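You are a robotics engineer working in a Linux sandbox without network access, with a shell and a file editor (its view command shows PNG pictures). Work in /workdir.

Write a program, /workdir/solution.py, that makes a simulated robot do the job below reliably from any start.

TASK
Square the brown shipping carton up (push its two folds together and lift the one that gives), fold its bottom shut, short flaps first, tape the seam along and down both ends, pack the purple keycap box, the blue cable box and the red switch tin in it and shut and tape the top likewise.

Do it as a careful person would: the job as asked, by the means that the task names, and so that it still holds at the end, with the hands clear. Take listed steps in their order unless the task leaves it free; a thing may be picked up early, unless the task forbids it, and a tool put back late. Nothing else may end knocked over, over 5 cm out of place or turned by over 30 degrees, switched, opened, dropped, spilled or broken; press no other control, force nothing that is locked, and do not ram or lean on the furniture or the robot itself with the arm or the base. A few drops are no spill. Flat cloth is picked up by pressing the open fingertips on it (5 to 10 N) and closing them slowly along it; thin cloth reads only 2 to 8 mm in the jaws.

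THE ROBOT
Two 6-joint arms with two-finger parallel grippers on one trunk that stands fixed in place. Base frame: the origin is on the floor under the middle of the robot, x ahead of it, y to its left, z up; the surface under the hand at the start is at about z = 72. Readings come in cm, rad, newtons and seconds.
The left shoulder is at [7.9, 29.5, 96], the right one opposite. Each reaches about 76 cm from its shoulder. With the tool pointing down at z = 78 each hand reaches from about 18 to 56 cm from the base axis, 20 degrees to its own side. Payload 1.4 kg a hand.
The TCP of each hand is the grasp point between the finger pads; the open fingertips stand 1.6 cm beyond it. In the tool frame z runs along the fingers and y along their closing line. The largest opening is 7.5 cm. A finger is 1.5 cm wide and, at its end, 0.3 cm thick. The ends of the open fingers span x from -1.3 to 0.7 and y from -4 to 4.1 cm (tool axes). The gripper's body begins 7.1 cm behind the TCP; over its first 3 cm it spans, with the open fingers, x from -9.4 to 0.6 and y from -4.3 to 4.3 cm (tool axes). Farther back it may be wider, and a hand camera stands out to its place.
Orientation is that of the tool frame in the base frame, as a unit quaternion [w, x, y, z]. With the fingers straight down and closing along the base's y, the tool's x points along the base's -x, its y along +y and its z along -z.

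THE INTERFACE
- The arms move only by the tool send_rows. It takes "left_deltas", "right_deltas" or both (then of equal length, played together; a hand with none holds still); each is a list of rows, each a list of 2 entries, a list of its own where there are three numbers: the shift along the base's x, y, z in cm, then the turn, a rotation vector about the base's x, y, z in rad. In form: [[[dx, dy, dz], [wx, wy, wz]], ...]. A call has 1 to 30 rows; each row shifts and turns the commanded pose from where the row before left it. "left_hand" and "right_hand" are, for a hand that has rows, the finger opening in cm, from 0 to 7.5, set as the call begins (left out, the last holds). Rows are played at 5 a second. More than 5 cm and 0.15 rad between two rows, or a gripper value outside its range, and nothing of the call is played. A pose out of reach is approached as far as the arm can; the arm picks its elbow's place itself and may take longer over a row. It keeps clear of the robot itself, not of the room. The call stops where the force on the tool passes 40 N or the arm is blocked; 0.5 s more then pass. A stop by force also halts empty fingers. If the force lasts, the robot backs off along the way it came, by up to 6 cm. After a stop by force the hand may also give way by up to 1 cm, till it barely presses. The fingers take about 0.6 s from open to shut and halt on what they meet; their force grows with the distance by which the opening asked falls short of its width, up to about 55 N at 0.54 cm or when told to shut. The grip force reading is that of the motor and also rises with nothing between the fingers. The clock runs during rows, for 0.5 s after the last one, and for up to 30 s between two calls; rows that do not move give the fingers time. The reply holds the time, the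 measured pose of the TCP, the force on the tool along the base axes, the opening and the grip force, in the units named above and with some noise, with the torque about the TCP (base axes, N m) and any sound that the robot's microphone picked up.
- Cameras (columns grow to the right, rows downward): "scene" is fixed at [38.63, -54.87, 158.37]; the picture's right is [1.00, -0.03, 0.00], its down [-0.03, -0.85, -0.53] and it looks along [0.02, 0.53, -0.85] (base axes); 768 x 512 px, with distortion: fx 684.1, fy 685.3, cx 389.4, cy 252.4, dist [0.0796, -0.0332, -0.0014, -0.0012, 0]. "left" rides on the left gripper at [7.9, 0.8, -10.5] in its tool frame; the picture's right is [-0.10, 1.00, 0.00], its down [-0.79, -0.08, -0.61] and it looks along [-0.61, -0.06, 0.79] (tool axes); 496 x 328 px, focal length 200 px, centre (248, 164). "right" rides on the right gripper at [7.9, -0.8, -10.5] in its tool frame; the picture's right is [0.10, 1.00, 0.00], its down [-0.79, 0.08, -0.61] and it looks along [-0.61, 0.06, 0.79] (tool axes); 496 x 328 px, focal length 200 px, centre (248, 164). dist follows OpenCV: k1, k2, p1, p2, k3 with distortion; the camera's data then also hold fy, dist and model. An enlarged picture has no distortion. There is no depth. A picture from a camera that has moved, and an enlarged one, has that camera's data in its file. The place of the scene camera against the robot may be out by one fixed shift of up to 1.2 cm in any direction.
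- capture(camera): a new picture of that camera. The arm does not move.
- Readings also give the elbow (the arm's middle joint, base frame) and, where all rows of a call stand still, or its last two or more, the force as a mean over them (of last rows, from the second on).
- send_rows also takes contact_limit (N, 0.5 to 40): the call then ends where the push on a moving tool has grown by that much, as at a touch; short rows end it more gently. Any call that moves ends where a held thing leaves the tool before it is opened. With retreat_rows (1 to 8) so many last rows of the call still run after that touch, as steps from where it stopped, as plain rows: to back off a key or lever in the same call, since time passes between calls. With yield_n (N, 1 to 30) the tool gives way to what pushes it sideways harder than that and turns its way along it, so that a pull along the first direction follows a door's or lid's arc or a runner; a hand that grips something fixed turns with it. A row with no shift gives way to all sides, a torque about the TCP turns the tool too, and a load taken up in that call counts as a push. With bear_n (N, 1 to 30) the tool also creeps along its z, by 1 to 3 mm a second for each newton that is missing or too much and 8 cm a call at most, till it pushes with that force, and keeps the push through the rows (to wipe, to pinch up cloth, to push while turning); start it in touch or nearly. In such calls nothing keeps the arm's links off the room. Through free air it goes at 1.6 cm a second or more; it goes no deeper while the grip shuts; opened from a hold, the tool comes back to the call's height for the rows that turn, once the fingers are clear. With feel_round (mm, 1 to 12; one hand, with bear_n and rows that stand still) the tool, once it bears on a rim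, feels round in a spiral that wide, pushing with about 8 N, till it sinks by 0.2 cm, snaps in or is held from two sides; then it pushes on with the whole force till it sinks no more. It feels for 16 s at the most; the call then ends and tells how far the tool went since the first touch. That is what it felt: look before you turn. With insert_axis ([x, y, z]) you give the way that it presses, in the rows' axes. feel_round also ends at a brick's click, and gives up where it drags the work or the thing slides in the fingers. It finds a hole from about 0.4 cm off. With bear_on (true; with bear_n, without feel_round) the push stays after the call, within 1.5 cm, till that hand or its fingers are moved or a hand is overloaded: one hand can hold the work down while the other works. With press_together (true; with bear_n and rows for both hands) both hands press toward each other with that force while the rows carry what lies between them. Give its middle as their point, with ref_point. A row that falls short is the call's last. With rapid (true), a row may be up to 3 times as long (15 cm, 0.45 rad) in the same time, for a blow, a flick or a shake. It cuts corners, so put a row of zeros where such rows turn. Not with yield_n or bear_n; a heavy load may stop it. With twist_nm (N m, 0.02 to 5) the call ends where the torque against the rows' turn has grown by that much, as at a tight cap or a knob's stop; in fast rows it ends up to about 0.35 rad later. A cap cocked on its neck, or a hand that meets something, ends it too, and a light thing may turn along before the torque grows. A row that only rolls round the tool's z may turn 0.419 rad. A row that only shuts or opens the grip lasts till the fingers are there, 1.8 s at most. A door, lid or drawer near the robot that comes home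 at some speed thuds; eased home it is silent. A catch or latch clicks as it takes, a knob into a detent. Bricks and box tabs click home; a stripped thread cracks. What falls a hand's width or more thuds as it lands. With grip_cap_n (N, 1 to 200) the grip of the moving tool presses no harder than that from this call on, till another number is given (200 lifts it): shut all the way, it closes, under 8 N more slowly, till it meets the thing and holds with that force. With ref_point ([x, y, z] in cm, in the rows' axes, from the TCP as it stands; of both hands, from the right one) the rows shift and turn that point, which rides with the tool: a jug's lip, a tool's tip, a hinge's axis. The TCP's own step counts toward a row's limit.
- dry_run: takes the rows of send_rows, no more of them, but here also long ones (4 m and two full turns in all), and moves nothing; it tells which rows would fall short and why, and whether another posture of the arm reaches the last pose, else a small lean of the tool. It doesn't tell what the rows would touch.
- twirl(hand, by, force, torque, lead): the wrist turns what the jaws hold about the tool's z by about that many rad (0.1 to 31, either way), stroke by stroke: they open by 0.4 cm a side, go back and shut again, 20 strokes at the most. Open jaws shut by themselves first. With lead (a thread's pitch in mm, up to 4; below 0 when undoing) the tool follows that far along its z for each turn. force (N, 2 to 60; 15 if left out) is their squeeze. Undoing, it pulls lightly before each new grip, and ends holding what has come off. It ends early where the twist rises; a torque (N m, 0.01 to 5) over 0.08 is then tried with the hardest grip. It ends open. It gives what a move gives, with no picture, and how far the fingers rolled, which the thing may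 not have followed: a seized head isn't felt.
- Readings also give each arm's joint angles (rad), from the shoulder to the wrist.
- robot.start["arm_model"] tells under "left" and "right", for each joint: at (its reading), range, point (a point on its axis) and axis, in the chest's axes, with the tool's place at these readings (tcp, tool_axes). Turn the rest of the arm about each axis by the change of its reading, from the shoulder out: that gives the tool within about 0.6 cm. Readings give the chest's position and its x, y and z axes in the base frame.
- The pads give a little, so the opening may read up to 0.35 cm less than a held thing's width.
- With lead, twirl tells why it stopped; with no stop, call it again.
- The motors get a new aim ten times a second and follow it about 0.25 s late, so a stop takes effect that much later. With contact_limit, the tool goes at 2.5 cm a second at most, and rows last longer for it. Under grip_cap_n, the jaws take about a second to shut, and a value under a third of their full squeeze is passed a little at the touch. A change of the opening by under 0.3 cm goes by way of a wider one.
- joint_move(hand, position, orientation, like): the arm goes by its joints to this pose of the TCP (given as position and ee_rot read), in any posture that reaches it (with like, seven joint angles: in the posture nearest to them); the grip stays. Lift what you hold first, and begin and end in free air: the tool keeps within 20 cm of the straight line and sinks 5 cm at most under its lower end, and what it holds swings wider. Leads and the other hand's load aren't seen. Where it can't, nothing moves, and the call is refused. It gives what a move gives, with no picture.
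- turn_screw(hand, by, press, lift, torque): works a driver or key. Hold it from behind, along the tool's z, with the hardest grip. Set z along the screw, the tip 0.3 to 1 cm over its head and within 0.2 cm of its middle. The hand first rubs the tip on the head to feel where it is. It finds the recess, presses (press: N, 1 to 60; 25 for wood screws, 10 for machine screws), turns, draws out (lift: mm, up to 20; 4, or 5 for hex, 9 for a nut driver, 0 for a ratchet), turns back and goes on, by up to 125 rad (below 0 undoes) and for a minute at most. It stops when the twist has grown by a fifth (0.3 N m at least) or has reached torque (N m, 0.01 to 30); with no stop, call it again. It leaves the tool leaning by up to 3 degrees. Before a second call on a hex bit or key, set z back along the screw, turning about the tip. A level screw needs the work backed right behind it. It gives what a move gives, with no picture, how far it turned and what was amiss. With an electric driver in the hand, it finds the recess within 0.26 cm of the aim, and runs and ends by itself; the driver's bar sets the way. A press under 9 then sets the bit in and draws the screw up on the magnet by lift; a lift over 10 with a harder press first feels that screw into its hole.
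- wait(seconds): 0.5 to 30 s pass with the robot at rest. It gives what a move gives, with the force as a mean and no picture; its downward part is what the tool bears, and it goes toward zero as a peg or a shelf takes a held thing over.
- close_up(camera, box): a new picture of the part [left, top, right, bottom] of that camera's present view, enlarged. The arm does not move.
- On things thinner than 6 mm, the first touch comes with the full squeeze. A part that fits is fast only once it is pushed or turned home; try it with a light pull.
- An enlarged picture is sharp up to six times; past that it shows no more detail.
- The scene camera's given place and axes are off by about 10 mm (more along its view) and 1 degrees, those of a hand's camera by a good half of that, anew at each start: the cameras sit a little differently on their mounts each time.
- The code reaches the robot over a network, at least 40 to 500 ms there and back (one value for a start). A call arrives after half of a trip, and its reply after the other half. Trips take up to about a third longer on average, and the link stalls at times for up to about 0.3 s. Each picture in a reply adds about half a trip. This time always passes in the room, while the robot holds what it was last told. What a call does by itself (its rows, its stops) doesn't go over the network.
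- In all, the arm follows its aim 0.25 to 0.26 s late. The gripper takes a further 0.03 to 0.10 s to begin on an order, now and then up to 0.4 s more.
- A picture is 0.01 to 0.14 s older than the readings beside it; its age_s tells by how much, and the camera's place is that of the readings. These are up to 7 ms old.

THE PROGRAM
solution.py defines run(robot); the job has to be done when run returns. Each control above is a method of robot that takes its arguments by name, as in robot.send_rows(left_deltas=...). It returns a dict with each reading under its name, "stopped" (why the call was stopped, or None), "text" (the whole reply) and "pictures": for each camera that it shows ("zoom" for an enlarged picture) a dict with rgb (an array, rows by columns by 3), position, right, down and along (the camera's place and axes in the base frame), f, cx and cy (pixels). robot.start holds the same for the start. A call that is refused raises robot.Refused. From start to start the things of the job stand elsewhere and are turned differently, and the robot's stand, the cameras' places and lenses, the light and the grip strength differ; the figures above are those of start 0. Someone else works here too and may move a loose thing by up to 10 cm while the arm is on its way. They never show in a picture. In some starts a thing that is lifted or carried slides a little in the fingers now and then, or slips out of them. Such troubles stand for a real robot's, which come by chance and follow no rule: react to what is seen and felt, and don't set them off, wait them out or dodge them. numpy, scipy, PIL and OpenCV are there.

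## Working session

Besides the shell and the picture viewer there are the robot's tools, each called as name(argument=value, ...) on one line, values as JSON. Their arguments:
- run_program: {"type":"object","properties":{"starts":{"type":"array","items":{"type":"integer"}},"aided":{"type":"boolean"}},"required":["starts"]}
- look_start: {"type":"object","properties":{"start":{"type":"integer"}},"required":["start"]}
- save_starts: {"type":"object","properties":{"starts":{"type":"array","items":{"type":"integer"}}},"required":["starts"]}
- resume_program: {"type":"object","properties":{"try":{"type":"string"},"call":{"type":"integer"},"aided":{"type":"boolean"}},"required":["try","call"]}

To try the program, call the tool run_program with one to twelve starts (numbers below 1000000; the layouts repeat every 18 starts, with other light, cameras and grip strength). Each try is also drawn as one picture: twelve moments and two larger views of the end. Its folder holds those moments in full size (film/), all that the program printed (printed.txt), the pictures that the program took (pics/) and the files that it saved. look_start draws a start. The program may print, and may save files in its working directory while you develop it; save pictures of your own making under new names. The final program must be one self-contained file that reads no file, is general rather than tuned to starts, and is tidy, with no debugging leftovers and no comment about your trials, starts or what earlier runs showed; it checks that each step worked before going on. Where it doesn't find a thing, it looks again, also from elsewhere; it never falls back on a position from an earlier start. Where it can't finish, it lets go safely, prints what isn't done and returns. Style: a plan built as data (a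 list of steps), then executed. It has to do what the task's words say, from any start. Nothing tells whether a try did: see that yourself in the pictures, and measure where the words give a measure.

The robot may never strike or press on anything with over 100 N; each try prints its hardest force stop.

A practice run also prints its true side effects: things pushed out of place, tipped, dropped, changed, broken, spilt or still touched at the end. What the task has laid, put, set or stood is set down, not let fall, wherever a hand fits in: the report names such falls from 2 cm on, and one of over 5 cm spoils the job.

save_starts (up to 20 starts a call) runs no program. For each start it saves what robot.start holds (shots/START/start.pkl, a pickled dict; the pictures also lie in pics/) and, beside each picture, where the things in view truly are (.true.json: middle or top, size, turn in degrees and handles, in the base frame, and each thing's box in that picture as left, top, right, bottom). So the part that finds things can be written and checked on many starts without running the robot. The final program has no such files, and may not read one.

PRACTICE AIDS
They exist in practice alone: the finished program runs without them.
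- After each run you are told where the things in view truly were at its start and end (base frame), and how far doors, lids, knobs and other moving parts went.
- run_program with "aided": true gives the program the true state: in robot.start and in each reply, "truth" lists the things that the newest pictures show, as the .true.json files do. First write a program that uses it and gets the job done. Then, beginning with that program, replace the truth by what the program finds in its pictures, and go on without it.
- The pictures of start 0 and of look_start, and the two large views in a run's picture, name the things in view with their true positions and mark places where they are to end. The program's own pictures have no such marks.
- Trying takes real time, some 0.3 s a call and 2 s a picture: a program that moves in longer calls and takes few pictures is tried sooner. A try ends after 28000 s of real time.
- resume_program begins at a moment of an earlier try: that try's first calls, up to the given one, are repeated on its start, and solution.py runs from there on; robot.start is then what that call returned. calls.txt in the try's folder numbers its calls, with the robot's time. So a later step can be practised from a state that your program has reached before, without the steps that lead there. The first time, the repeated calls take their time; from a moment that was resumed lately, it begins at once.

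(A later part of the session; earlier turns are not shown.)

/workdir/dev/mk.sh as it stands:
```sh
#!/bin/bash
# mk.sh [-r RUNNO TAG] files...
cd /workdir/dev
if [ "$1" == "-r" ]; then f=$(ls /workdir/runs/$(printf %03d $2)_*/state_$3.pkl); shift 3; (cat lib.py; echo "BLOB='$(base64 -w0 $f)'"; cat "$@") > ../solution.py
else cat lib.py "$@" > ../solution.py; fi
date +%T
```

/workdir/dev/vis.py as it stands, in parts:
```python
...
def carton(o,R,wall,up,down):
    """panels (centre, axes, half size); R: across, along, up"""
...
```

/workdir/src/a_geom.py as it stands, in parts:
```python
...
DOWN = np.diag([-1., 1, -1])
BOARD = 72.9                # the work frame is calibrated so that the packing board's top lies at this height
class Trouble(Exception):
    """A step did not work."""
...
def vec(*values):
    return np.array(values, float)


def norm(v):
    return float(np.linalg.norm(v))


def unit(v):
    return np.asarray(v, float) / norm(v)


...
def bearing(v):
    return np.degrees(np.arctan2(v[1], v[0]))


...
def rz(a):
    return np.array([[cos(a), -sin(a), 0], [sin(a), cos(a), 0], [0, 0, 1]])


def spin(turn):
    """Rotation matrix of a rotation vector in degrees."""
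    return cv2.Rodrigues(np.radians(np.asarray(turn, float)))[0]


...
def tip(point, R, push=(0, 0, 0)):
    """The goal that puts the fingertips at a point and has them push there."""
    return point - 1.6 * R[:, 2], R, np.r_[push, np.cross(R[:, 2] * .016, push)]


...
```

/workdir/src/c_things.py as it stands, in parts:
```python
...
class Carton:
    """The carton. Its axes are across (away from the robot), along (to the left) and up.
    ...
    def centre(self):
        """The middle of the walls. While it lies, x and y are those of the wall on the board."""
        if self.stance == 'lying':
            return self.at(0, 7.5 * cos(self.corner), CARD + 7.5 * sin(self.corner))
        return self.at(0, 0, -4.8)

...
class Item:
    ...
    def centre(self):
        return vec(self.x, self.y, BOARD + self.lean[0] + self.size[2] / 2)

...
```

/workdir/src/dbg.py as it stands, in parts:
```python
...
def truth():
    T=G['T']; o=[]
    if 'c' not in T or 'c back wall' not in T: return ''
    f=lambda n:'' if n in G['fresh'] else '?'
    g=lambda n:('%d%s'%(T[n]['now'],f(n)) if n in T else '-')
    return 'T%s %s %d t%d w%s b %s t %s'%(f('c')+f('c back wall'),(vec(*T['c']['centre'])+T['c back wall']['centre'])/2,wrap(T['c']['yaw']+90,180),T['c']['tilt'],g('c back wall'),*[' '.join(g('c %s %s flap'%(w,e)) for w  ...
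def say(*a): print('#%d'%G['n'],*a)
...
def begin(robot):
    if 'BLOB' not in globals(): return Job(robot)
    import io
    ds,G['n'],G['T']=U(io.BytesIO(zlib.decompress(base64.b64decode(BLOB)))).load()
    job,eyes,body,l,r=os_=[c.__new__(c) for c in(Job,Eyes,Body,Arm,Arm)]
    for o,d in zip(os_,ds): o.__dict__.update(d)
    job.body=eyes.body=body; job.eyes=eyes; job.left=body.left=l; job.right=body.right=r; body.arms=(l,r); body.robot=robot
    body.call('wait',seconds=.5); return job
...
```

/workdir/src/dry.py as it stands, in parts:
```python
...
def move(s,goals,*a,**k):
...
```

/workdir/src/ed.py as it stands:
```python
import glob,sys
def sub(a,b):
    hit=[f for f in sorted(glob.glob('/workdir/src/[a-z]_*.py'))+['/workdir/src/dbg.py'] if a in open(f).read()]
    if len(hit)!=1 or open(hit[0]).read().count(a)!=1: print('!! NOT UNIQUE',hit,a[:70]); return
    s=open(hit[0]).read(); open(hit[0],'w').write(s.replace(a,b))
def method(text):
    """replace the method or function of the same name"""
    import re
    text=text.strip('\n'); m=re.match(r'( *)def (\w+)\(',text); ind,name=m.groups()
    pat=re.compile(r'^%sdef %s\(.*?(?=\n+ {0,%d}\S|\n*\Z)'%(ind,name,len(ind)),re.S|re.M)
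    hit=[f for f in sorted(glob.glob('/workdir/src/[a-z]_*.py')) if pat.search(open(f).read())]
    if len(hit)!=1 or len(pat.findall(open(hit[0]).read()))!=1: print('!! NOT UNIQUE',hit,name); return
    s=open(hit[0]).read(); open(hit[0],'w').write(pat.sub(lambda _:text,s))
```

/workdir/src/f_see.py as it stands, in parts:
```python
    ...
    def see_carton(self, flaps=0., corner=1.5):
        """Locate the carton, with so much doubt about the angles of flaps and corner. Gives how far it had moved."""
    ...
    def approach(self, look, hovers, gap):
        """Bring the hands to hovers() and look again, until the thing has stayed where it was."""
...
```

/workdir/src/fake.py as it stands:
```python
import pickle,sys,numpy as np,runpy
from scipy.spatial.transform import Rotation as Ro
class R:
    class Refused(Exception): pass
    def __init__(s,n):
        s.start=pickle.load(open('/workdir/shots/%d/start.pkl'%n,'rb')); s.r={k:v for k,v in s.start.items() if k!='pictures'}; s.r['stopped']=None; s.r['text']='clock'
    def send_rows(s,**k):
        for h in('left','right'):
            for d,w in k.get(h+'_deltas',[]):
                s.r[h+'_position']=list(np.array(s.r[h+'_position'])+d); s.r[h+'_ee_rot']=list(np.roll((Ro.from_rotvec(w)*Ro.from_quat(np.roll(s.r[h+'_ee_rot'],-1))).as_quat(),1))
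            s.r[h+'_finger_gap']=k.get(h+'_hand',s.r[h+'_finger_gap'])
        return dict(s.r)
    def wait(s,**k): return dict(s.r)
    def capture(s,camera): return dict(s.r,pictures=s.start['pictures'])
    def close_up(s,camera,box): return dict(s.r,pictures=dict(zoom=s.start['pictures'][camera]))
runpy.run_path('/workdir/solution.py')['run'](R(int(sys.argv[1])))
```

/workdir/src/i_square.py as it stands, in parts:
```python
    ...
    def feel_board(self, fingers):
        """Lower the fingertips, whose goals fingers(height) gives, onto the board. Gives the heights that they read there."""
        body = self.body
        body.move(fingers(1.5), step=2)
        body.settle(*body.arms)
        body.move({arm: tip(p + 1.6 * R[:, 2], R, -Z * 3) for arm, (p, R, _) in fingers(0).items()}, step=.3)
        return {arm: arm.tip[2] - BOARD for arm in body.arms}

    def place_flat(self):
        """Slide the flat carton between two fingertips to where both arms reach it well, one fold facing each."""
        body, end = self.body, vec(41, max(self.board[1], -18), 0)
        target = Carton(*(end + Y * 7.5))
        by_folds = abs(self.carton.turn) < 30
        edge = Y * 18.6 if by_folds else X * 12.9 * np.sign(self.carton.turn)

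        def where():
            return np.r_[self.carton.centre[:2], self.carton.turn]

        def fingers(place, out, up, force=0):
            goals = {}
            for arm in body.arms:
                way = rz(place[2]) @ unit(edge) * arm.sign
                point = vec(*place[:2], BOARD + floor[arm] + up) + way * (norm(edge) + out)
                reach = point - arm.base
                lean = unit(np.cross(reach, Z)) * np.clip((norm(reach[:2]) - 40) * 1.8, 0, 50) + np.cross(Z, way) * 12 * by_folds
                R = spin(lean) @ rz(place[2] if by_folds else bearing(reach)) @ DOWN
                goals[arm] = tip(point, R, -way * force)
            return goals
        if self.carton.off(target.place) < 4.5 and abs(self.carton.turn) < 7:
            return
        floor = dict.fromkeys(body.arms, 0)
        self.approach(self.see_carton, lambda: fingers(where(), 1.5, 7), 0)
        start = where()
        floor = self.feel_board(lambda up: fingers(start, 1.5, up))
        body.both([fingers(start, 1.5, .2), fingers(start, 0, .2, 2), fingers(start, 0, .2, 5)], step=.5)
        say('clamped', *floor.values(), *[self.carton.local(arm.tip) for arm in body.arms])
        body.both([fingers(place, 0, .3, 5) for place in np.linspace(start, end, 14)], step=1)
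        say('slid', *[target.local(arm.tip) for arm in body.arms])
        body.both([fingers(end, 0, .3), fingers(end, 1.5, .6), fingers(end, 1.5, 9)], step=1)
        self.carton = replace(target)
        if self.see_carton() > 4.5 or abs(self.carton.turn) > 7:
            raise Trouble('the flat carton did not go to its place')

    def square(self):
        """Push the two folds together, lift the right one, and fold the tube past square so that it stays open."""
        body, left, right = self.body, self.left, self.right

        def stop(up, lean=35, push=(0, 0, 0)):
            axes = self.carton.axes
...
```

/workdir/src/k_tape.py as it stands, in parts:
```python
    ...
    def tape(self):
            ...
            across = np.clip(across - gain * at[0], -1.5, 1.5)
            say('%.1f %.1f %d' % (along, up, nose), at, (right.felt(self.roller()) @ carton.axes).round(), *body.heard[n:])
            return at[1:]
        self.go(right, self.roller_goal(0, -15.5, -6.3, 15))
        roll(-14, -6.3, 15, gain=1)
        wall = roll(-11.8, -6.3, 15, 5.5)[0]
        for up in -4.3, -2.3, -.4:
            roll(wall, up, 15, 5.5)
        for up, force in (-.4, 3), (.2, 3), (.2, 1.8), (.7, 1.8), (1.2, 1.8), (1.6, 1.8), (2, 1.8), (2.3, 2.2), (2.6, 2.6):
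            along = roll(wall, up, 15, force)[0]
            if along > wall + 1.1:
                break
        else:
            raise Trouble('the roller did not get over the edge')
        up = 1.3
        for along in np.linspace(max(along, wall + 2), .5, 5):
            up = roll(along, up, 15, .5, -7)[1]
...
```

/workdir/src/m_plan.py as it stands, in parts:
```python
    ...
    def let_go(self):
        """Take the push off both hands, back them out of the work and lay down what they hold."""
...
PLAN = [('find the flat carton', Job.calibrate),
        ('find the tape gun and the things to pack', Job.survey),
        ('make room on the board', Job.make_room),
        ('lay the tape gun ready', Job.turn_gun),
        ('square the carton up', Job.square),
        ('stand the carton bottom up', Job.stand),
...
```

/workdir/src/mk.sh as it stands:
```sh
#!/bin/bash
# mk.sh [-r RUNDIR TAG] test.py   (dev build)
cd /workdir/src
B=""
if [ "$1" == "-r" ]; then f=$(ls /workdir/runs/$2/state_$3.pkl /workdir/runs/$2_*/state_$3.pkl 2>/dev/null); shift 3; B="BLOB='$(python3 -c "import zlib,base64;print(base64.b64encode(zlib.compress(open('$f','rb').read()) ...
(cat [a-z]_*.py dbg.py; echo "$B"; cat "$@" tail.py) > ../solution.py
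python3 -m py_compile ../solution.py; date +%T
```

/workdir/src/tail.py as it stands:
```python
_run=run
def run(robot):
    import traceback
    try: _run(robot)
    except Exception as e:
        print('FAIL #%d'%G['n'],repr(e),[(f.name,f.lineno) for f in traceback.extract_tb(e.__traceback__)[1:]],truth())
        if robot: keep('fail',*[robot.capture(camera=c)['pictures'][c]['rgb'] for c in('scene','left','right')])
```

```bash
cd /workdir/src; cat > td.py <<'E'
def run(robot):
    job=begin(robot)
    for i,(n,f,*a) in list(enumerate(PLAN))[3:]:
        try: f(job,*a)
        except Trouble as e: print(i,n,'TROUBLE',e)
E
for s in 20 33; do ./mk.sh -r 058_start$s 2 td.py; python3 dry.py 2>&1 | cut -c1-150 | sort | uniq -c | sort -k3 | awk '{k=$2 $3} !s[k]++' | head -30; done
```

```text
05:40:23
      2 ('fold_side', 1603) pair 3.3
      1 ('fold_side', 1607) left margin -0.08 [-0.46, 0.96, 2.24, -1.61, -0.92, 1.4]
      1 ('roll', 1665) chest 0.7
05:40:33
      1 ('fold_ends', 1572) right margin 0.02 [-0.1, 0.41, 1.22, 1.51, 0.79, -1.73]
      2 ('fold_side', 1603) pair 3.3
      1 ('fold_side', 1607) left margin -0.16 [-0.5, 0.98, 2.24, -1.69, -0.83, 1.46]
      1 ('roll', 1665) chest 0.7
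```

```bash
cd /workdir/src; cat t1.py; ./mk.sh t1.py; python3 fake.py 3 2>&1 | tail -3 | cut -c1-200
```

```text
def run(robot): G['max']=3; steps(robot,0,12)
05:40:50
#75 the purple keycap box is not in the hand [('make_room', 1266), ('set_aside', 1247), ('pick', 1201)]
#92 the purple keycap box is not in the hand [('make_room', 1266), ('set_aside', 1247), ('pick', 1201)]
FAIL #95 RuntimeError('too many troubles') [('run', 1990), ('steps', 1985), ('attempt', 1879), ('DEBUG_TROUBLE', 1975)] 
```

run_program(starts=[19,20,23,27,30,33], aided=true)

```text
start 19: the program ran to its end; ended at 300 s after 175 calls; force stops 0; side effects: none; picture: runs/059_start19/film.png
truly, at the start (base frame, cm): brown shipping carton middle [32.3, -9.1, 73.1], turned -92.0 degrees; purple keycap box middle [34.6, 15.6, 74.4], turned 166.0 degrees; brown shipping carton inside top [28.1, -8.9, 80.7], turned -92.0 degrees; blue cable box middle [49.7, 6.5, 74.7], turned -175.0 degrees; red switch tin middle [48.9, 23.9, 74.7], turned 150.0 degrees; brown shipping carton left wall middle [32.4, -6.1, 73.7], turned to 2.0 degrees (shut 90.0, open 0.0); brown shipping carton left bottom flap middle [24.2, -5.8, 73.7], turned to 0.0 degrees (shut 90.0, open 0.0); brown shipping carton front bottom flap middle [23.7, -8.8, 73.1], turned to 0.0 degrees (shut 90.0, open 0.0); packing board middle [37.0, -15.3, 72.4], turned -92.0 degrees; brown shipping carton back wall middle [31.7, -24.1, 74.0], turned to 178.0 degrees (shut 90.0, open 0.0); brown shipping carton left top flap middle [40.6, -6.4, 73.7], turned to 0.0 degrees (shut 90.0, open 0.0); brown shipping carton front top flap middle [40.9, -9.4, 73.1], turned to 0.0 degrees (shut 90.0, open 0.0); brown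 shipping carton back bottom flap middle [23.1, -23.7, 74.0], turned to 0.0 degrees (shut 90.0, open 0.0); brown shipping carton back top flap middle [40.4, -24.4, 74.0], turned to 0.0 degrees (shut 90.0, open 0.0); brown shipping carton right wall middle [31.6, -27.1, 73.3], turned to 2.0 degrees (shut 90.0, open 0.0); brown shipping carton right bottom flap middle [23.4, -26.8, 73.3], turned to -0.0 degrees (shut 90.0, open 0.0)
truly, at the end (base frame, cm): brown shipping carton middle [31.4, -3.2, 73.1], turned -86.0 degrees; purple keycap box middle [25.5, 31.2, 73.5], turned 89.0 degrees; brown shipping carton inside top [27.2, -3.5, 80.7], turned -86.0 degrees; red switch tin middle [48.9, 23.9, 74.7], turned 150.0 degrees; brown shipping carton left top flap middle [39.5, 0.3, 73.7], turned to 0.0 degrees (shut 90.0, open 0.0); brown shipping carton front top flap middle [40.0, -2.7, 73.1], turned to 0.0 degrees (shut 90.0, open 0.0); brown shipping carton left wall middle [31.2, -0.2, 73.7], turned to 2.0 degrees (shut 90.0, open 0.0); red tape gun middle [37.2, -50.6, 75.8], turned 45.0 degrees; brown shipping carton right top flap middle [40.7, -20.7, 73.3], turned to -0.0 degrees (shut 90.0, open 0.0); brown shipping carton right wall middle [32.5, -21.2, 73.3], turned to 2.0 degrees (shut 90.0, open 0.0); brown shipping carton back top flap middle [41.0, -17.6, 74.0], turned to 0.0 degrees (shut 90.0, open 0.0); brown shipping carton back wall middle [32.3, -18.2, 74.0], turned to 178.0 degrees (shut 90.0, open 0.0); brown shipping carton left bottom flap middle [23.0, -0.7, 73.7], turned to 0.0 degrees (shut 90.0, open 0.0); brown shipping carton front bottom flap middle [22.8, -3.7, 73.1], turned to 0.0 degrees (shut 90.0, open 0.0); packing board middle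 [37.0, -15.3, 72.4], turned -92.0 degrees; brown shipping carton right bottom flap middle [24.3, -21.7, 73.3], turned to -0.0 degrees (shut 90.0, open 0.0)
truly, parts that move: brown shipping carton left wall turns from 90 (shut) to 0 (open) degrees: 2 at the start, 2 to 2 on the way, 2 at the end; brown shipping carton left bottom flap turns from 90 (shut) to 0 (open) degrees: 0 at the start, 0 to 0 on the way, 0 at the end; brown shipping carton front bottom flap turns from 90 (shut) to 0 (open) degrees: 0 at the start, 0 to 0 on the way, 0 at the end; brown shipping carton back wall turns from 90 (shut) to 0 (open) degrees: 178 at the start, 178 to 178 on the way, 178 at the end; brown shipping carton left top flap turns from 90 (shut) to 0 (open) degrees: 0 at the start, 0 to 0 on the way, 0 at the end; brown shipping carton front top flap turns from 90 (shut) to 0 (open) degrees: 0 at the start, 0 to 0 on the way, 0 at the end; brown shipping carton back bottom flap turns from 90 (shut) to 0 (open) degrees: 0 at the start, 0 to 0 on the way, 0 at the end; brown shipping carton back top flap turns from 90 (shut) to 0 (open) degrees: 0 at the start, 0 to 0 on the way, 0 at the end
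2:87 3:103 clock None T [ 31.8 -10.7  73.5] 4 t0 w178 b 0? 0? 0 0 t 0 0 0 0
#121 the flat carton did not go to its place [('square', 1407), ('place_flat', 1376)]
#145 the flat carton did not go to its place [('square', 1407), ('place_flat', 1376)]
#169 the flat carton did not go to its place [('square', 1407), ('place_flat', 1376)]
FAIL #172 RuntimeError('too many troubles') [('run', 1990), ('steps', 1985), ('attempt', 1879), ('DEBUG_TROUBLE', 1975)] T [ 31.8 -10.7  73.5] 4 t0 w178 b 0? 0? 0 0 t 0 0 0 0

start 20: the program ran to its end; ended at 773 s after 360 calls; force stops 0; side effects: none; picture: runs/059_start20/film.png
truly, at the start (base frame, cm): brown shipping carton middle [45.0, -8.3, 73.1], turned -93.0 degrees; purple keycap box middle [39.6, 21.6, 74.4], turned -46.0 degrees; brown shipping carton inside top [40.8, -8.1, 80.7], turned -93.0 degrees; blue cable box middle [66.3, 14.8, 74.7], turned -93.0 degrees; red switch tin middle [58.4, 8.2, 75.0], turned -68.0 degrees; brown shipping carton back bottom flap middle [35.6, -22.8, 74.0], turned to 0.0 degrees (shut 90.0, open 0.0); brown shipping carton right bottom flap middle [35.9, -25.8, 73.3], turned to -0.0 degrees (shut 90.0, open 0.0); brown shipping carton back wall middle [44.3, -23.2, 74.0], turned to 178.0 degrees (shut 90.0, open 0.0); brown shipping carton front bottom flap middle [36.4, -7.8, 73.1], turned to 0.0 degrees (shut 90.0, open 0.0); brown shipping carton right wall middle [44.1, -26.3, 73.3], turned to 2.0 degrees (shut 90.0, open 0.0); brown shipping carton left bottom flap middle [36.9, -4.9, 73.7], turned to 0.0 degrees (shut 90.0, open 0.0); packing board middle [47.6, -15.9, 72.4], turned -93.0 degrees; brown shipping carton left wall middle [45.1, -5.2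, 73.7], turned to 2.0 degrees (shut 90.0, open 0.0); brown shipping carton back top flap middle [52.9, -23.6, 74.0], turned to 0.0 degrees (shut 90.0, open 0.0); brown shipping carton right top flap middle [52.4, -26.6, 73.3], turned to -0.0 degrees (shut 90.0, open 0.0); brown shipping carton front top flap middle [53.6, -8.7, 73.1], turned to 0.0 degrees (shut 90.0, open 0.0)
truly, at the end (base frame, cm): brown shipping carton middle [40.5, -21.5, 85.3], turned -45.0 degrees; purple keycap box middle [52.1, 26.9, 73.5], turned -1.0 degrees; brown shipping carton inside top [46.0, -16.1, 89.5], turned -45.0 degrees; blue cable box middle [30.0, 28.6, 73.8], turned -91.0 degrees; red switch tin middle [51.3, 36.1, 74.1], turned -69.0 degrees; folded purple t-shirt middle [39.5, 59.9, 75.1], turned -89.0 degrees; folded purple t-shirt middle [39.2, 60.2, 73.0], turned -91.0 degrees
truly, parts that move: brown shipping carton back bottom flap turns from 90 (shut) to 0 (open) degrees: 0 at the start, -2.2 to 90.3 on the way, 90.3 at the end; brown shipping carton right bottom flap turns from 90 (shut) to 0 (open) degrees: -0 at the start, -0 to 134.5 on the way, 89.9 at the end; brown shipping carton back wall turns from 90 (shut) to 0 (open) degrees: 178 at the start, 46.6 to 178 on the way, 90.1 at the end; brown shipping carton front bottom flap turns from 90 (shut) to 0 (open) degrees: 0 at the start, -2.4 to 90.3 on the way, 90.2 at the end; brown shipping carton right wall turns from 90 (shut) to 0 (open) degrees: 2 at the start, 2 to 133.4 on the way, 89.9 at the end; brown shipping carton left bottom flap turns from 90 (shut) to 0 (open) degrees: 0 at the start, -1 to 132.4 on the way, 89.9 at the end; brown shipping carton left wall turns from 90 (shut) to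 0 (open) degrees: 2 at the start, 2 to 133.4 on the way, 89.9 at the end; brown shipping carton back top flap turns from 90 (shut) to 0 (open) degrees: 0 at the start, -2.1 to 3.1 on the way, 0.9 at the end
11:261 12:360 clock 773.0 T? [ 46.  -16.1  85.3] 45 t90 w90? b 89? 90? 89? 90? t 0? 0? 0? 0?

start 23: the program ran to its end; ended at 676 s after 369 calls; force stops 0; side effects: order carton back bottom is still touched; order carton front bottom is still touched; order tape gun is still touched; picture: runs/059_start23/film.png
truly, at the start (base frame, cm): purple keycap box middle [38.4, 8.3, 74.4], turned 178.0 degrees; brown shipping carton inside top [44.7, -17.2, 80.7], turned -89.0 degrees; blue cable box middle [51.5, 3.7, 74.7], turned 100.0 degrees; red switch tin middle [59.0, 12.2, 75.0], turned -10.0 degrees; brown shipping carton left bottom flap middle [40.6, -14.3, 73.7], turned to 0.0 degrees (shut 90.0, open 0.0); brown shipping carton front bottom flap middle [40.3, -17.3, 73.1], turned to 0.0 degrees (shut 90.0, open 0.0); brown shipping carton left wall middle [48.9, -14.1, 73.7], turned to 2.0 degrees (shut 90.0, open 0.0); brown shipping carton back bottom flap middle [40.6, -32.3, 74.0], turned to 0.0 degrees (shut 90.0, open 0.0); brown shipping carton right bottom flap middle [41.0, -35.3, 73.3], turned to -0.0 degrees (shut 90.0, open 0.0); brown shipping carton back wall middle [49.2, -32.1, 74.0], turned to 178.0 degrees (shut 90.0, open 0.0); packing board middle [52.1, -24.6, 72.4], turned -89.0 degrees; brown shipping carton left top flap middle [57.1, -14.0, 73.7], turned to 0.0 degrees (shut 90.0, open 0.0); brown shipping carton right wall middle [49.3, -35.2, 73.3], turned to 2.0 degrees (shut 90.0, open 0.0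); brown shipping carton front top flap middle [57.5, -17.0, 73.1], turned to 0.0 degrees (shut 90.0, open 0.0); brown shipping carton back top flap middle [57.8, -32.0, 74.0], turned to 0.0 degrees (shut 90.0, open 0.0); brown shipping carton right top flap middle [57.5, -35.0, 73.3], turned to -0.0 degrees (shut 90.0, open 0.0)
truly, at the end (base frame, cm): brown shipping carton middle [40.8, -20.0, 85.3], turned -45.0 degrees; purple keycap box middle [51.6, 24.2, 73.5], turned -180.0 degrees; brown shipping carton inside top [46.2, -14.6, 89.5], turned -45.0 degrees; blue cable box middle [51.6, 33.1, 73.8], turned 180.0 degrees; red switch tin middle [32.7, 24.1, 74.1], turned -10.0 degrees; brown shipping carton left bottom flap middle [41.3, -9.7, 89.7], turned to 90.0 degrees (shut 90.0, open 0.0); red tape gun middle [60.4, -28.6, 103.2], turned 129.0 degrees; brown shipping carton left wall middle [38.6, -7.0, 85.3], turned to 90.1 degrees (shut 90.0, open 0.0); brown shipping carton front bottom flap middle [43.5, -17.3, 90.1], turned to 90.3 degrees (shut 90.0, open 0.0); brown shipping carton back bottom flap middle [48.9, -11.8, 90.4], turned to 86.1 degrees (shut 90.0, open 0.0); brown shipping carton back wall middle [51.6, -9.0, 85.3], turned to 89.9 degrees (shut 90.0, open 0.0); brown shipping carton left top flap middle [38.6, -7.0, 77.0], turned to 0.0 degrees (shut 90.0, open 0.0); brown shipping carton right bottom flap middle [51.1, -19.4, 89.7], turned to 90.0 degrees (shut 90.0, open 0.0); brown shipping carton front top flap middle [40.8, -20.1, 76.7], turned to -0.6 degrees (shut 90.0, open 0.0); brown shipping carton right wall middle [53.8, -22.0, 85.3], turned to 90.1 degrees (shut 90.0, open 0.0); brown shipping carton right top flap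 middle [53.8, -22.0, 77.1], turned to -0.0 degrees (shut 90.0, open 0.0)
truly, parts that move: brown shipping carton left bottom flap turns from 90 (shut) to 0 (open) degrees: 0 at the start, -1.4 to 129.7 on the way, 90 at the end; brown shipping carton front bottom flap turns from 90 (shut) to 0 (open) degrees: 0 at the start, -1.6 to 90.3 on the way, 90.3 at the end; brown shipping carton left wall turns from 90 (shut) to 0 (open) degrees: 2 at the start, 2 to 132.4 on the way, 90.1 at the end; brown shipping carton back bottom flap turns from 90 (shut) to 0 (open) degrees: 0 at the start, -1.6 to 86.1 on the way, 86.1 at the end; brown shipping carton right bottom flap turns from 90 (shut) to 0 (open) degrees: -0 at the start, -0 to 133.1 on the way, 90 at the end; brown shipping carton back wall turns from 90 (shut) to 0 (open) degrees: 178 at the start, 47.6 to 178 on the way, 89.9 at the end; brown shipping carton left top flap turns from 90 (shut) to 0 (open) degrees: 0 at the start, 0 to 0 on the way, 0 at the end; brown shipping carton right wall turns from 90 (shut) to 0 (open) degrees: 2 at the start, 2 to 132.4 on the way, 90.1 at the end
10:299 11:314 clock None T [ 46.2 -14.5  85.3] 45 t90 w89 b 90 86 90 90 t 0? 3 0 0
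#76 stopped in row 5 (left hand): the held thing left the tool; the commanded pose is now the  [('make_room', 1266), ('set_aside', 1247), ('pick', 1206)]
#158 the flat carton did not go to its place [('square', 1407), ('place_flat', 1376)]
#363 the roller did not get over the edge [('seal', 1713), ('tape', 1680)]
FAIL #366 RuntimeError('too many troubles') [('run', 1990), ('steps', 1985), ('attempt', 1879), ('DEBUG_TROUBLE', 1975)] T [ 46.2 -14.5  85.3] 45 t90 w89 b 90 86 90 90 t 0? 3 0 0

start 27: the program ran to its end; ended at 337 s after 191 calls; force stops 0; side effects: none; picture: runs/059_start27/film.png
truly, at the start (base frame, cm): purple keycap box middle [27.7, 22.7, 74.2], turned 172.0 degrees; brown shipping carton inside top [33.8, -13.8, 80.7], turned -24.0 degrees; blue cable box middle [57.6, 15.2, 74.7], turned -169.0 degrees; red switch tin middle [47.6, 9.6, 75.0], turned 110.0 degrees; folded purple t-shirt middle [29.5, 59.9, 75.1], turned -89.0 degrees; brown shipping carton left bottom flap middle [29.4, -16.3, 73.7], turned to 0.0 degrees (shut 90.0, open 0.0); brown shipping carton front bottom flap middle [32.0, -17.9, 73.1], turned to 0.0 degrees (shut 90.0, open 0.0); packing board middle [38.2, -16.3, 72.4], turned -91.0 degrees; brown shipping carton left wall middle [32.7, -8.7, 73.7], turned to 2.0 degrees (shut 90.0, open 0.0); folded purple t-shirt middle [29.2, 60.2, 73.0], turned -91.0 degrees; brown shipping carton back bottom flap middle [45.8, -23.9, 74.0], turned to 0.0 degrees (shut 90.0, open 0.0); brown shipping carton back wall middle [49.2, -16.0, 74.0], turned to 178.0 degrees (shut 90.0, open 0.0); brown shipping carton left top flap middle [36.0, -1.2, 73.7], turned to 0.0 degrees (shut 90.0, open 0.0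); brown shipping carton front top flap middle [39.0, -2.0, 73.1], turned to 0.0 degrees (shut 90.0, open 0.0); brown shipping carton right bottom flap middle [48.7, -24.7, 73.3], turned to -0.0 degrees (shut 90.0, open 0.0); brown shipping carton back top flap middle [52.7, -8.0, 74.0], turned to 0.0 degrees (shut 90.0, open 0.0)
truly, at the end (base frame, cm): brown shipping carton middle [39.0, -3.5, 73.1], turned -72.0 degrees; purple keycap box middle [51.5, 28.4, 73.5], turned 91.0 degrees; brown shipping carton inside top [35.0, -4.8, 80.7], turned -72.0 degrees; blue cable box middle [27.7, 31.3, 73.8], turned -91.0 degrees; red switch tin middle [52.1, 40.3, 74.1], turned -160.0 degrees; brown shipping carton left wall middle [38.0, -0.6, 73.7], turned to 2.0 degrees (shut 90.0, open 0.0); brown shipping carton left top flap middle [45.9, 2.0, 73.7], turned to 0.0 degrees (shut 90.0, open 0.0); brown shipping carton front top flap middle [47.2, -0.8, 73.1], turned to 0.0 degrees (shut 90.0, open 0.0); red tape gun middle [38.9, -51.6, 75.8], turned 47.0 degrees; brown shipping carton left bottom flap middle [30.2, -3.1, 73.7], turned to 0.0 degrees (shut 90.0, open 0.0); brown shipping carton front bottom flap middle [30.8, -6.1, 73.1], turned to 0.2 degrees (shut 90.0, open 0.0); brown shipping carton right bottom flap middle [36.7, -23.1, 73.3], turned to -0.1 degrees (shut 90.0, open 0.0); brown shipping carton right wall middle [44.6, -20.6, 73.3], turned to 2.0 degrees (shut 90.0, open 0.0); brown shipping carton back bottom flap middle [35.4, -20.4, 74.0], turned to 0.3 degrees (shut 90.0, open 0.0); brown shipping carton back wall middle [43.6, -17.7, 74.0], turned to 178.0 degrees (shut 90.0, open 0.0); packing board middle [38.2, -16.3, 72.4], turned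 -91.0 degrees
truly, parts that move: brown shipping carton left bottom flap turns from 90 (shut) to 0 (open) degrees: 0 at the start, 0 to 0 on the way, 0 at the end; brown shipping carton front bottom flap turns from 90 (shut) to 0 (open) degrees: 0 at the start, 0 to 0.2 on the way, 0.2 at the end; brown shipping carton left wall turns from 90 (shut) to 0 (open) degrees: 2 at the start, 2 to 2 on the way, 2 at the end; brown shipping carton back bottom flap turns from 90 (shut) to 0 (open) degrees: 0 at the start, 0 to 0.6 on the way, 0.3 at the end; brown shipping carton back wall turns from 90 (shut) to 0 (open) degrees: 178 at the start, 178 to 178 on the way, 178 at the end; brown shipping carton left top flap turns from 90 (shut) to 0 (open) degrees: 0 at the start, 0 to 0 on the way, 0 at the end; brown shipping carton front top flap turns from 90 (shut) to 0 (open) degrees: 0 at the start, 0 to 0 on the way, 0 at the end; brown shipping carton right bottom flap turns from 90 (shut) to 0 (open) degrees: -0 at the start, -0.2 to -0 on the way, -0.1 at the end
2:105 3:121 clock None T [ 41.3 -10.6  73.5] 18 t0 w178 b 0 0 0 0 t 0? 0? 0 0
#132 stopped in row 23 (left hand): the arm was blocked (hand on something outside); the comman [('square', 1407), ('place_flat', 1371), ('both', 367)]
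#159 a move fell short [('square', 1407), ('place_flat', 1371), ('both', 367)]
#185 the flat carton did not go to its place [('square', 1407), ('place_flat', 1376)]
FAIL #188 RuntimeError('too many troubles') [('run', 1990), ('steps', 1985), ('attempt', 1879), ('DEBUG_TROUBLE', 1975)] T [ 41.3 -10.6  73.5] 18 t0 w178 b 0 0 0 0 t 0? 0? 0 0

start 30: the program ran to its end; ended at 688 s after 339 calls; force stops 0; side effects: none; picture: runs/059_start30/film.png
truly, at the start (base frame, cm): brown shipping carton middle [40.3, -2.2, 73.1], turned -93.0 degrees; purple keycap box middle [42.1, 16.5, 74.4], turned 171.0 degrees; brown shipping carton inside top [36.1, -1.9, 80.7], turned -93.0 degrees; blue cable box middle [46.9, 29.9, 74.5], turned -113.0 degrees; red switch tin middle [60.3, 24.0, 75.0], turned -89.0 degrees; folded purple t-shirt middle [34.5, 59.9, 75.1], turned -89.0 degrees; brown shipping carton front bottom flap middle [31.7, -1.7, 73.1], turned to 0.0 degrees (shut 90.0, open 0.0); brown shipping carton left bottom flap middle [32.3, 1.3, 73.7], turned to 0.0 degrees (shut 90.0, open 0.0); brown shipping carton back bottom flap middle [30.8, -16.6, 74.0], turned to 0.0 degrees (shut 90.0, open 0.0); folded purple t-shirt middle [34.2, 60.2, 73.0], turned -91.0 degrees; brown shipping carton back wall middle [39.4, -17.2, 74.0], turned to 178.0 degrees (shut 90.0, open 0.0); brown shipping carton left wall middle [40.5, 0.8, 73.7], turned to 2.0 degrees (shut 90.0, open 0.0); packing board middle [42.9, -9.9, 72.4], turned -93.0 degrees; brown shipping carton front top flap middle [49.0, -2.7, 73.1], turned to 0.0 degrees (shut 90.0, open 0.0); brown shipping carton left top flap middle [48.8, 0.3, 73.7], turned to 0.0 degrees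 (shut 90.0, open 0.0); brown shipping carton back top flap middle [48.1, -17.7, 74.0], turned to 0.0 degrees (shut 90.0, open 0.0)
truly, at the end (base frame, cm): brown shipping carton middle [40.9, -20.1, 85.3], turned -45.0 degrees; purple keycap box middle [27.6, 26.9, 74.4], turned 90.0 degrees; brown shipping carton inside top [46.3, -14.7, 89.5], turned -45.0 degrees; blue cable box middle [46.9, 30.0, 74.4], turned -113.0 degrees; red switch tin middle [50.8, 40.4, 74.1], turned -87.0 degrees; red tape gun middle [42.7, -45.5, 75.8], turned 44.0 degrees; brown shipping carton front bottom flap middle [43.6, -17.4, 90.1], turned to 90.2 degrees (shut 90.0, open 0.0); brown shipping carton right bottom flap middle [51.2, -19.5, 89.7], turned to 90.0 degrees (shut 90.0, open 0.0)
truly, parts that move: brown shipping carton front bottom flap turns from 90 (shut) to 0 (open) degrees: 0 at the start, -2.1 to 90.3 on the way, 90.2 at the end; brown shipping carton left bottom flap turns from 90 (shut) to 0 (open) degrees: 0 at the start, 0 to 136.1 on the way, 90 at the end; brown shipping carton back bottom flap turns from 90 (shut) to 0 (open) degrees: 0 at the start, -1.4 to 90.3 on the way, 90.3 at the end; brown shipping carton back wall turns from 90 (shut) to 0 (open) degrees: 178 at the start, 45 to 178 on the way, 90.1 at the end; brown shipping carton left wall turns from 90 (shut) to 0 (open) degrees: 2 at the start, 2 to 135 on the way, 89.9 at the end; brown shipping carton front top flap turns from 90 (shut) to 0 (open) degrees: 0 at the start, -0.5 to 2.7 on the way, 0.4 at the end; brown shipping carton left top flap turns from 90 (shut) to 0 (open) degrees: 0 at the start, 0 to 0 on the way, 0 at the end; brown shipping carton back top flap turns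 from 90 (shut) to 0 (open) degrees: 0 at the start, -2.2 to 3.5 on the way, 2 at the end
11:242 12:339 clock 687.7 T? [ 46.3 -14.7  85.3] 45 t90 w90? b 90 90? 90? 90 t 0? 2? 0? 0?

start 33: the program ran to its end; ended at 791 s after 364 calls; force stops 0; side effects: none; picture: runs/059_start33/film.png
truly, at the start (base frame, cm): purple keycap box middle [24.3, 26.3, 74.4], turned -11.0 degrees; brown shipping carton inside top [40.0, 2.7, 80.7], turned -97.0 degrees; blue cable box middle [23.3, 9.6, 74.7], turned -172.0 degrees; red switch tin middle [43.3, 25.2, 75.0], turned -83.0 degrees; brown shipping carton back bottom flap middle [33.7, -11.6, 74.0], turned to 0.0 degrees (shut 90.0, open 0.0); packing board middle [37.0, -5.0, 72.4], turned -89.0 degrees; brown shipping carton right bottom flap middle [33.7, -14.7, 73.3], turned to -0.0 degrees (shut 90.0, open 0.0); brown shipping carton front bottom flap middle [35.6, 3.3, 73.1], turned to 0.0 degrees (shut 90.0, open 0.0); brown shipping carton left bottom flap middle [36.4, 6.2, 73.7], turned to 0.0 degrees (shut 90.0, open 0.0); brown shipping carton back wall middle [42.3, -12.7, 74.0], turned to 178.0 degrees (shut 90.0, open 0.0); brown shipping carton right wall middle [41.9, -15.7, 73.3], turned to 2.0 degrees (shut 90.0, open 0.0); brown shipping carton left wall middle [44.6, 5.1, 73.7], turned to 2.0 degrees (shut 90.0, open 0.0); brown shipping carton back top flap middle [50.8, -13.8, 74.0], turned to 0.0 degrees (shut 90.0, open 0.0); brown shipping carton right top flap middle [50.1, -16.8, 73.3], turned to -0.0 degrees (shut 90.0, open 0.0); brown shipping carton front top flap middle [52.8, 1.0, 73.1], turned to 0.0 degrees (shut 90.0, open 0.0); brown shipping carton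 left top flap middle [52.8, 4.1, 73.7], turned to 0.0 degrees (shut 90.0, open 0.0)
truly, at the end (base frame, cm): brown shipping carton middle [41.8, -15.3, 85.3], turned -43.0 degrees; purple keycap box middle [26.4, 40.0, 73.5], turned -86.0 degrees; brown shipping carton inside top [47.0, -9.7, 89.5], turned -43.0 degrees; blue cable box middle [52.3, 24.8, 74.7], turned -87.0 degrees; red switch tin middle [43.4, 25.3, 75.0], turned -82.0 degrees; folded purple t-shirt middle [29.5, 64.9, 75.1], turned -89.0 degrees; folded purple t-shirt middle [29.2, 65.2, 73.0], turned -91.0 degrees
truly, parts that move: brown shipping carton back bottom flap turns from 90 (shut) to 0 (open) degrees: 0 at the start, -2.4 to 90.3 on the way, 90.3 at the end; brown shipping carton right bottom flap turns from 90 (shut) to 0 (open) degrees: -0 at the start, -0.8 to 132.6 on the way, 90 at the end; brown shipping carton front bottom flap turns from 90 (shut) to 0 (open) degrees: 0 at the start, -1.5 to 90.3 on the way, 90.2 at the end; brown shipping carton left bottom flap turns from 90 (shut) to 0 (open) degrees: 0 at the start, -0.3 to 136.5 on the way, 90 at the end; brown shipping carton back wall turns from 90 (shut) to 0 (open) degrees: 178 at the start, 45.5 to 178 on the way, 90.2 at the end; brown shipping carton right wall turns from 90 (shut) to 0 (open) degrees: 2 at the start, 2 to 134.5 on the way, 89.8 at the end; brown shipping carton left wall turns from 90 (shut) to 0 (open) degrees: 2 at the start, 2 to 134.5 on the way, 89.8 at the end; brown shipping carton back top flap turns from 90 (shut) to 0 (open) degrees: 0 at the start, -1.4 to 5.3 on the way, 2.2 at the end
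11:263 12:364 clock 790.4 T? [47.  -9.7 85.3] 47 t90 w90? b 90? 90? 90? 90? t 0? 2? 0? 0?
```

```bash
cd /workdir
for s in 19 23 27; do echo == $s; sed -n '/STEP 4/,/STEP 5/p' runs/059_start$s/log.txt | grep -E 'clamped|slid|  \[|TROUBLE' | cut -c1-260; done; grep -h ' gun ' runs/059*/log.txt | grep -v STEP | cut -c1-100; sed -n '/STEP 12/,$p' runs/059_start23/log.txt | cut -c1-150 | tail -24
```

```text
== 19
#113 clamped -0.6534141080167188 -0.01675359091619555 [1.2 9.  0.5] [ -0.2 -24.    0.3]
#114 slid [1.  7.9 1.2] [ -0.3 -23.3   0.8]
#121 TROUBLE #121 the flat carton did not go to its place [('square', 1407), ('place_flat', 1376)] T [ 32.1 -14.1  73.5] 6 t0 w178 b 0 0? 0 0? t 0 0 0 0
#137 clamped -0.4620336036270345 -0.04522183127664903 [1.3 8.2 1. ] [ -0.  -24.2   0.2]
#138 slid [1.1 7.8 1.6] [ -0.4 -23.5   0.9]
#145 TROUBLE #145 the flat carton did not go to its place [('square', 1407), ('place_flat', 1376)] T [ 31.9 -12.4  73.5] 4 t0 w178 b 0 0? 0 0? t 0 0 0 0
#161 clamped -0.735835129645011 -0.06812134193792474 [1.5 8.8 0.6] [ -0.1 -24.2   0.3]
#162 slid [0.9 7.8 1.2] [ -0.3 -23.2   1. ]
#169 TROUBLE #169 the flat carton did not go to its place [('square', 1407), ('place_flat', 1376)] T [ 31.8 -10.7  73.5] 4 t0 w178 b 0? 0? 0 0 t 0 0 0 0
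== 23
#150 clamped -0.5424496769960712 0.14206644361527765 [0.  8.5 1.5] [ -0.6 -23.6   0.2]
#151 slid [0.9 8.  1.1] [ -0.8 -23.5   0.5]
#158 TROUBLE #158 the flat carton did not go to its place [('square', 1407), ('place_flat', 1376)] T? [ 50.  -17.3  73.5] -28 t0 w178 b 0 0 0 0 t 0 0 0 0?
#174 clamped -0.43277479285671916 -0.04025219375019162 [ 0.2 10.3 -0.1] [  0.2 -25.3   0.4]
#175 slid [ 0.7 10.3  0.1] [  0.1 -25.3   0.4]
== 27
#131 clamped -0.23001572719775254 -0.3573818034555245 [13.8 -7.3 -0.1] [-11.6  -7.9   0.2]
  [132] stopped in row 23 (left hand): the arm was blocked (hand on something outside); the commanded pose is now the measured one
#132 TROUBLE #132 stopped in row 23 (left hand): the arm was blocked (hand on something outside); the comman [('square', 1407), ('place_flat', 1371), ('both', 367)] T [39.5 -9.9 73.5] 46 t0 w178 b 0 0 0 0 t 0? 0 0 0
#153 clamped -0.21693005145652933 -0.2749998892493011 [13.7 -7.3 -0.1] [-12.4  -7.9   0.2]
  [154] left hand out of reach, approached as far as the arm can: row 16 (row 16: the arm would meet the other arm; short by 0.3 cm and 0.0 rad)
  [156] left hand out of reach, approached as far as the arm can: row 2 (row 2: the arm would meet the other arm; short by 0.6 cm and 0.017 rad)
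  [158] left hand out of reach, approached as far as the arm can: row 2 (row 2: the arm would meet the other arm; short by 1.1 cm and 0.035 rad)
#159 TROUBLE #159 a move fell short [('square', 1407), ('place_flat', 1371), ('both', 367)] T [ 42.  -12.1  73.5] 20 t0 w178 b 0 0 0 0 t 0? 0 0 0
#180 clamped -0.2991521519017226 -0.29081554594507963 [1.4 8.1 1.2] [ -0.5 -23.7   0. ]
#181 slid [1.1 8.1 1.6] [ -0.9 -23.6   0.2]
#185 TROUBLE #185 the flat carton did not go to its place [('square', 1407), ('place_flat', 1376)] T [ 41.3 -10.6  73.5] 18 t0 w178 b 0 0 0 0 t 0? 0? 0 0
#103 gun 1.0276545239843624 [0.9 0.4 0. ] 0.015066096408894225
#121 gun 1.8995625267652827 [1.8 0.6 0. ] -0.03327719040130006
#140 gun 0.7381392344567362 [ 0.7  0.2 -0. ] 0.7255120829711856
#121 gun 0.9533433562278265 [0.9 0.3 0.1] 1.7866739260387092
#102 gun 1.1599730637000716 [ 1.1  0.4 -0. ] -0.3884382365314565
#112 gun 1.4433211255835157 [1.1 0.9 0. ] 0.9343055847434201
#316 see [ 45.6 -10.6  85.2] 3 w91 [86. 34. 87. 39.] 0.92 288 T [45.4 -9.8 85.3] 4 t90 w91 b 86 34 87 39 t 0 1 0 1
#321 see [ 45.5 -10.7  85.2] 3 w90 [86. 34. 87. 40.] 0.84 141 T [45.4 -9.8 85.3] 4 t90 w91 b 86 34 87 39 t 0 1 0 1?
#328 see [ 45.9 -15.8  85.2] 45 w90 [86. 34. 87. 38.] 0.89 180 T [ 45.6 -14.9  85.3] 46 t90 w90 b 85 34 85 38 t 0 1? 0 1
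#340 see [ 45.8 -15.5  85.2] 45 w90 [84. 35. 86. 37.] 0.93 330 T [ 45.6 -14.9  85.3] 46 t90 w90 b 85 34 85 38 t 0? 0 0 1
#344 4 [0.1 6.9 4. ] [ 0.5 -0.6 -2.5] T [ 45.9 -14.6  85.3] 46 t90 w90 b 86 43 86 48 t 0? 2 0 0
#345 2 [-0.1  7.1  1.4] [  1.6  -1.  -10.1] T [ 45.9 -14.6  85.3] 46 t90 w90 b 88 62 88 69 t 0? 2 0 0
#346 0.8 [0.1 7.2 0.1] [  1.7  -1.2 -13.5] T [ 45.9 -14.7  85.3] 46 t90 w90 b 89 75 89 88 t 0? 2 0 0
#347 0.3 [-0.2  7.1 -0.2] [  1.8  -1.3 -11.5] T [ 46.1 -14.4  85.3] 46 t90 w90 b 90 85 90 90 t 0? 4 0 -1
#350 -14.0 -6.3 15 [ -0.4 -13.7  -7. ] [ 1. -1.  2.]
#351 -11.8 -6.3 15 [  0.2 -12.1  -6.9] [2. 5. 2.]
#352 -12.1 -4.3 15 [  0.1 -12.1  -5.8] [-0.  5.  3.]
#353 -12.1 -2.3 15 [  0.1 -12.1  -3.5] [0. 4. 4.] rip
#354 -12.1 -0.4 15 [ -0.  -12.1  -1.8] [-0.  4.  4.] rip
#355 -12.1 -0.4 15 [ -0.  -12.4  -1.7] [0. 2. 4.]
#356 -12.1 0.2 15 [ -0.  -12.4  -1.5] [-0.  2.  4.]
#357 -12.1 0.2 15 [  0.  -12.5  -1.1] [-0.  1.  4.]
#358 -12.1 0.7 15 [  0.  -12.5  -0.6] [-0.  1.  4.]
#359 -12.1 1.2 15 [  0.  -12.5   0.1] [0. 1. 4.]
#360 -12.1 1.6 15 [  0.  -12.6   0.6] [0. 1. 4.]
#361 -12.1 2.0 15 [ -0.  -12.5   1.1] [0. 1. 4.]
#362 -12.1 2.3 15 [  0.1 -11.9   1.6] [0. 1. 2.] rip
#363 -12.1 2.6 15 [  0.1 -11.9   1.8] [-0.  2.  3.]
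Could not tape the bottom: the roller did not get over the edge
#363 TROUBLE #363 the roller did not get over the edge [('seal', 1713), ('tape', 1680)] T [ 46.2 -14.5  85.3] 45 t90 w90 b 90 86 90 90 t 0? 3 0 0
```

```bash
cd /workdir/src; cat > /tmp/e.py <<'E'
from ed import *
method('''
    def place_flat(self):
        """Bring the flat carton to where both arms reach it well, one fold facing each."""
        end = vec(42, max(self.board[1], -17), 0)
        for _ in range(5):
            (x, y, _), turn = self.carton.centre, self.carton.turn
            if abs(x - end[0]) < 4.5 and -3 < y - end[1] < 8 and abs(turn) < 8:
                return
            self.slide_flat(end if abs(turn) < 50 else vec(end[0], y, 35 * np.sign(turn)))
        raise Trouble('the flat carton did not go to its place')

    def slide_flat(self, end):
        """Slide the flat carton's middle to an x, y and turn, between two fingertips on its folds or its flaps' edges."""
        body, by_folds = self.body, abs(self.carton.turn) < 50
        edge = Y * 17.9 if by_folds else X * 12.7 * np.sign(self.carton.turn)
        height = {self.left: .25 if by_folds else .6, self.right: .6}

        def where():
            return np.r_[self.carton.centre[:2], self.carton.turn]

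        def finger(arm, place, out, up):
            way = rz(place[2]) @ unit(edge) * arm.sign
            point = vec(*place[:2], BOARD + up) + way * (norm(edge) + out)
            reach = point - arm.base
            lean = unit(np.cross(reach, Z)) * np.clip((norm(reach[:2]) - 43) * 2, 0, 50) + np.cross(Z, way) * 5
            return tip(point, spin(lean) @ rz(place[2] / 2 if by_folds else bearing(reach)) @ DOWN)

        def fingers(place, out, up):
            return {arm: finger(arm, place, out, up) for arm in body.arms}

        def glide(place, out):
            body.move({arm: finger(arm, place, out, aim[arm]) for arm in body.arms}, step=.7)
            for arm in body.arms:
                aim[arm] += np.clip(floor[arm] + height[arm] + BOARD - arm.tip[2], -.4, .4) * .6
            say('glide', *[(arm.tip - (*place[:2], BOARD + floor[arm])) @ rz(place[2]) for arm in body.arms], truth()[:26])
        self.approach(self.see_carton, lambda: fingers(where(), 2.2, 7), 0)
        start = where()
        floor = self.feel_board(lambda up: fingers(start, 2.2, up))
        aim = {arm: floor[arm] + height[arm] for arm in body.arms}
        count = int(norm((end - start) * (1, 1, .3)) / 2.5) + 2
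        for place, out in [(start, 2.2), (start, .6), *[(place, -.8) for place in np.linspace(start, end, count)], (end, 1.5)]:
            glide(place, out)
        body.move(fingers(end, 1.5, 9))
        self.carton = Carton(*(end + rz(end[2]) @ Y * 7.5))
        self.see_carton()
''')
sub("(2.3, 2.2), (2.6, 2.6):","(2.3, 2.2), (2.6, 2.6), (3, 3), (3.4, 3.4), (3.8, 3.8):")
sub("""        for up, force in (-.4, 3), (.2, 3), (.2, 1.8), (.7, 1.8), (1.2, 1.8), (1.6, 1.8), (2, 1.8), (2.3, 2.2), (2.6, 2.6), (3, 3), (3.4, 3.4), (3.8, 3.8):
""","""        for up, force in (-.4, 3), (.2, 3), *[(up, max(up, 1.8)) for up in np.arange(.2, 4.3, .45)]:
""")
E
PYTHONPATH=. python3 /tmp/e.py; cat > t2.py <<'E'
def run(robot):
    job=begin(robot); log=open('log.txt','w'); globals()['print']=lambda *a,**k:log.write(' '.join(map(str,a))+'\n') and log.flush()
    job.see_carton()
    for place in None,(49,-24,0),(42,-13,45),(42,-13,70),(34,-22,-10):
        try:
            if place: say('TO',place); job.slide_flat(vec(*place))
            say('BACK'); job.place_flat()
        except Trouble as e: say('TROUBLE',e); job.let_go(); job.see_carton()
E
./mk.sh -r 059_start19 3 t2.py; cd ../tmp; python3 ../src/dry.py | cut -c1-120 | tail -12
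```

```text
06:02:38
('slide_flat', 1384) right margin -0.02 [0.08, 1.12, 0.68, 1.24, 0.08, -0.33]
('feel_board', 1338) chest 0.7
('feel_board', 1340) chest 0.7
('slide_flat', 1383) chest 0.7
('slide_flat', 1383) chest 0.2
('slide_flat', 1383) chest -0.5
('slide_flat', 1383) chest -2.6
('slide_flat', 1384) right margin -0.17 [0.21, 1.21, 0.53, 1.13, 0.05, -0.41]
```

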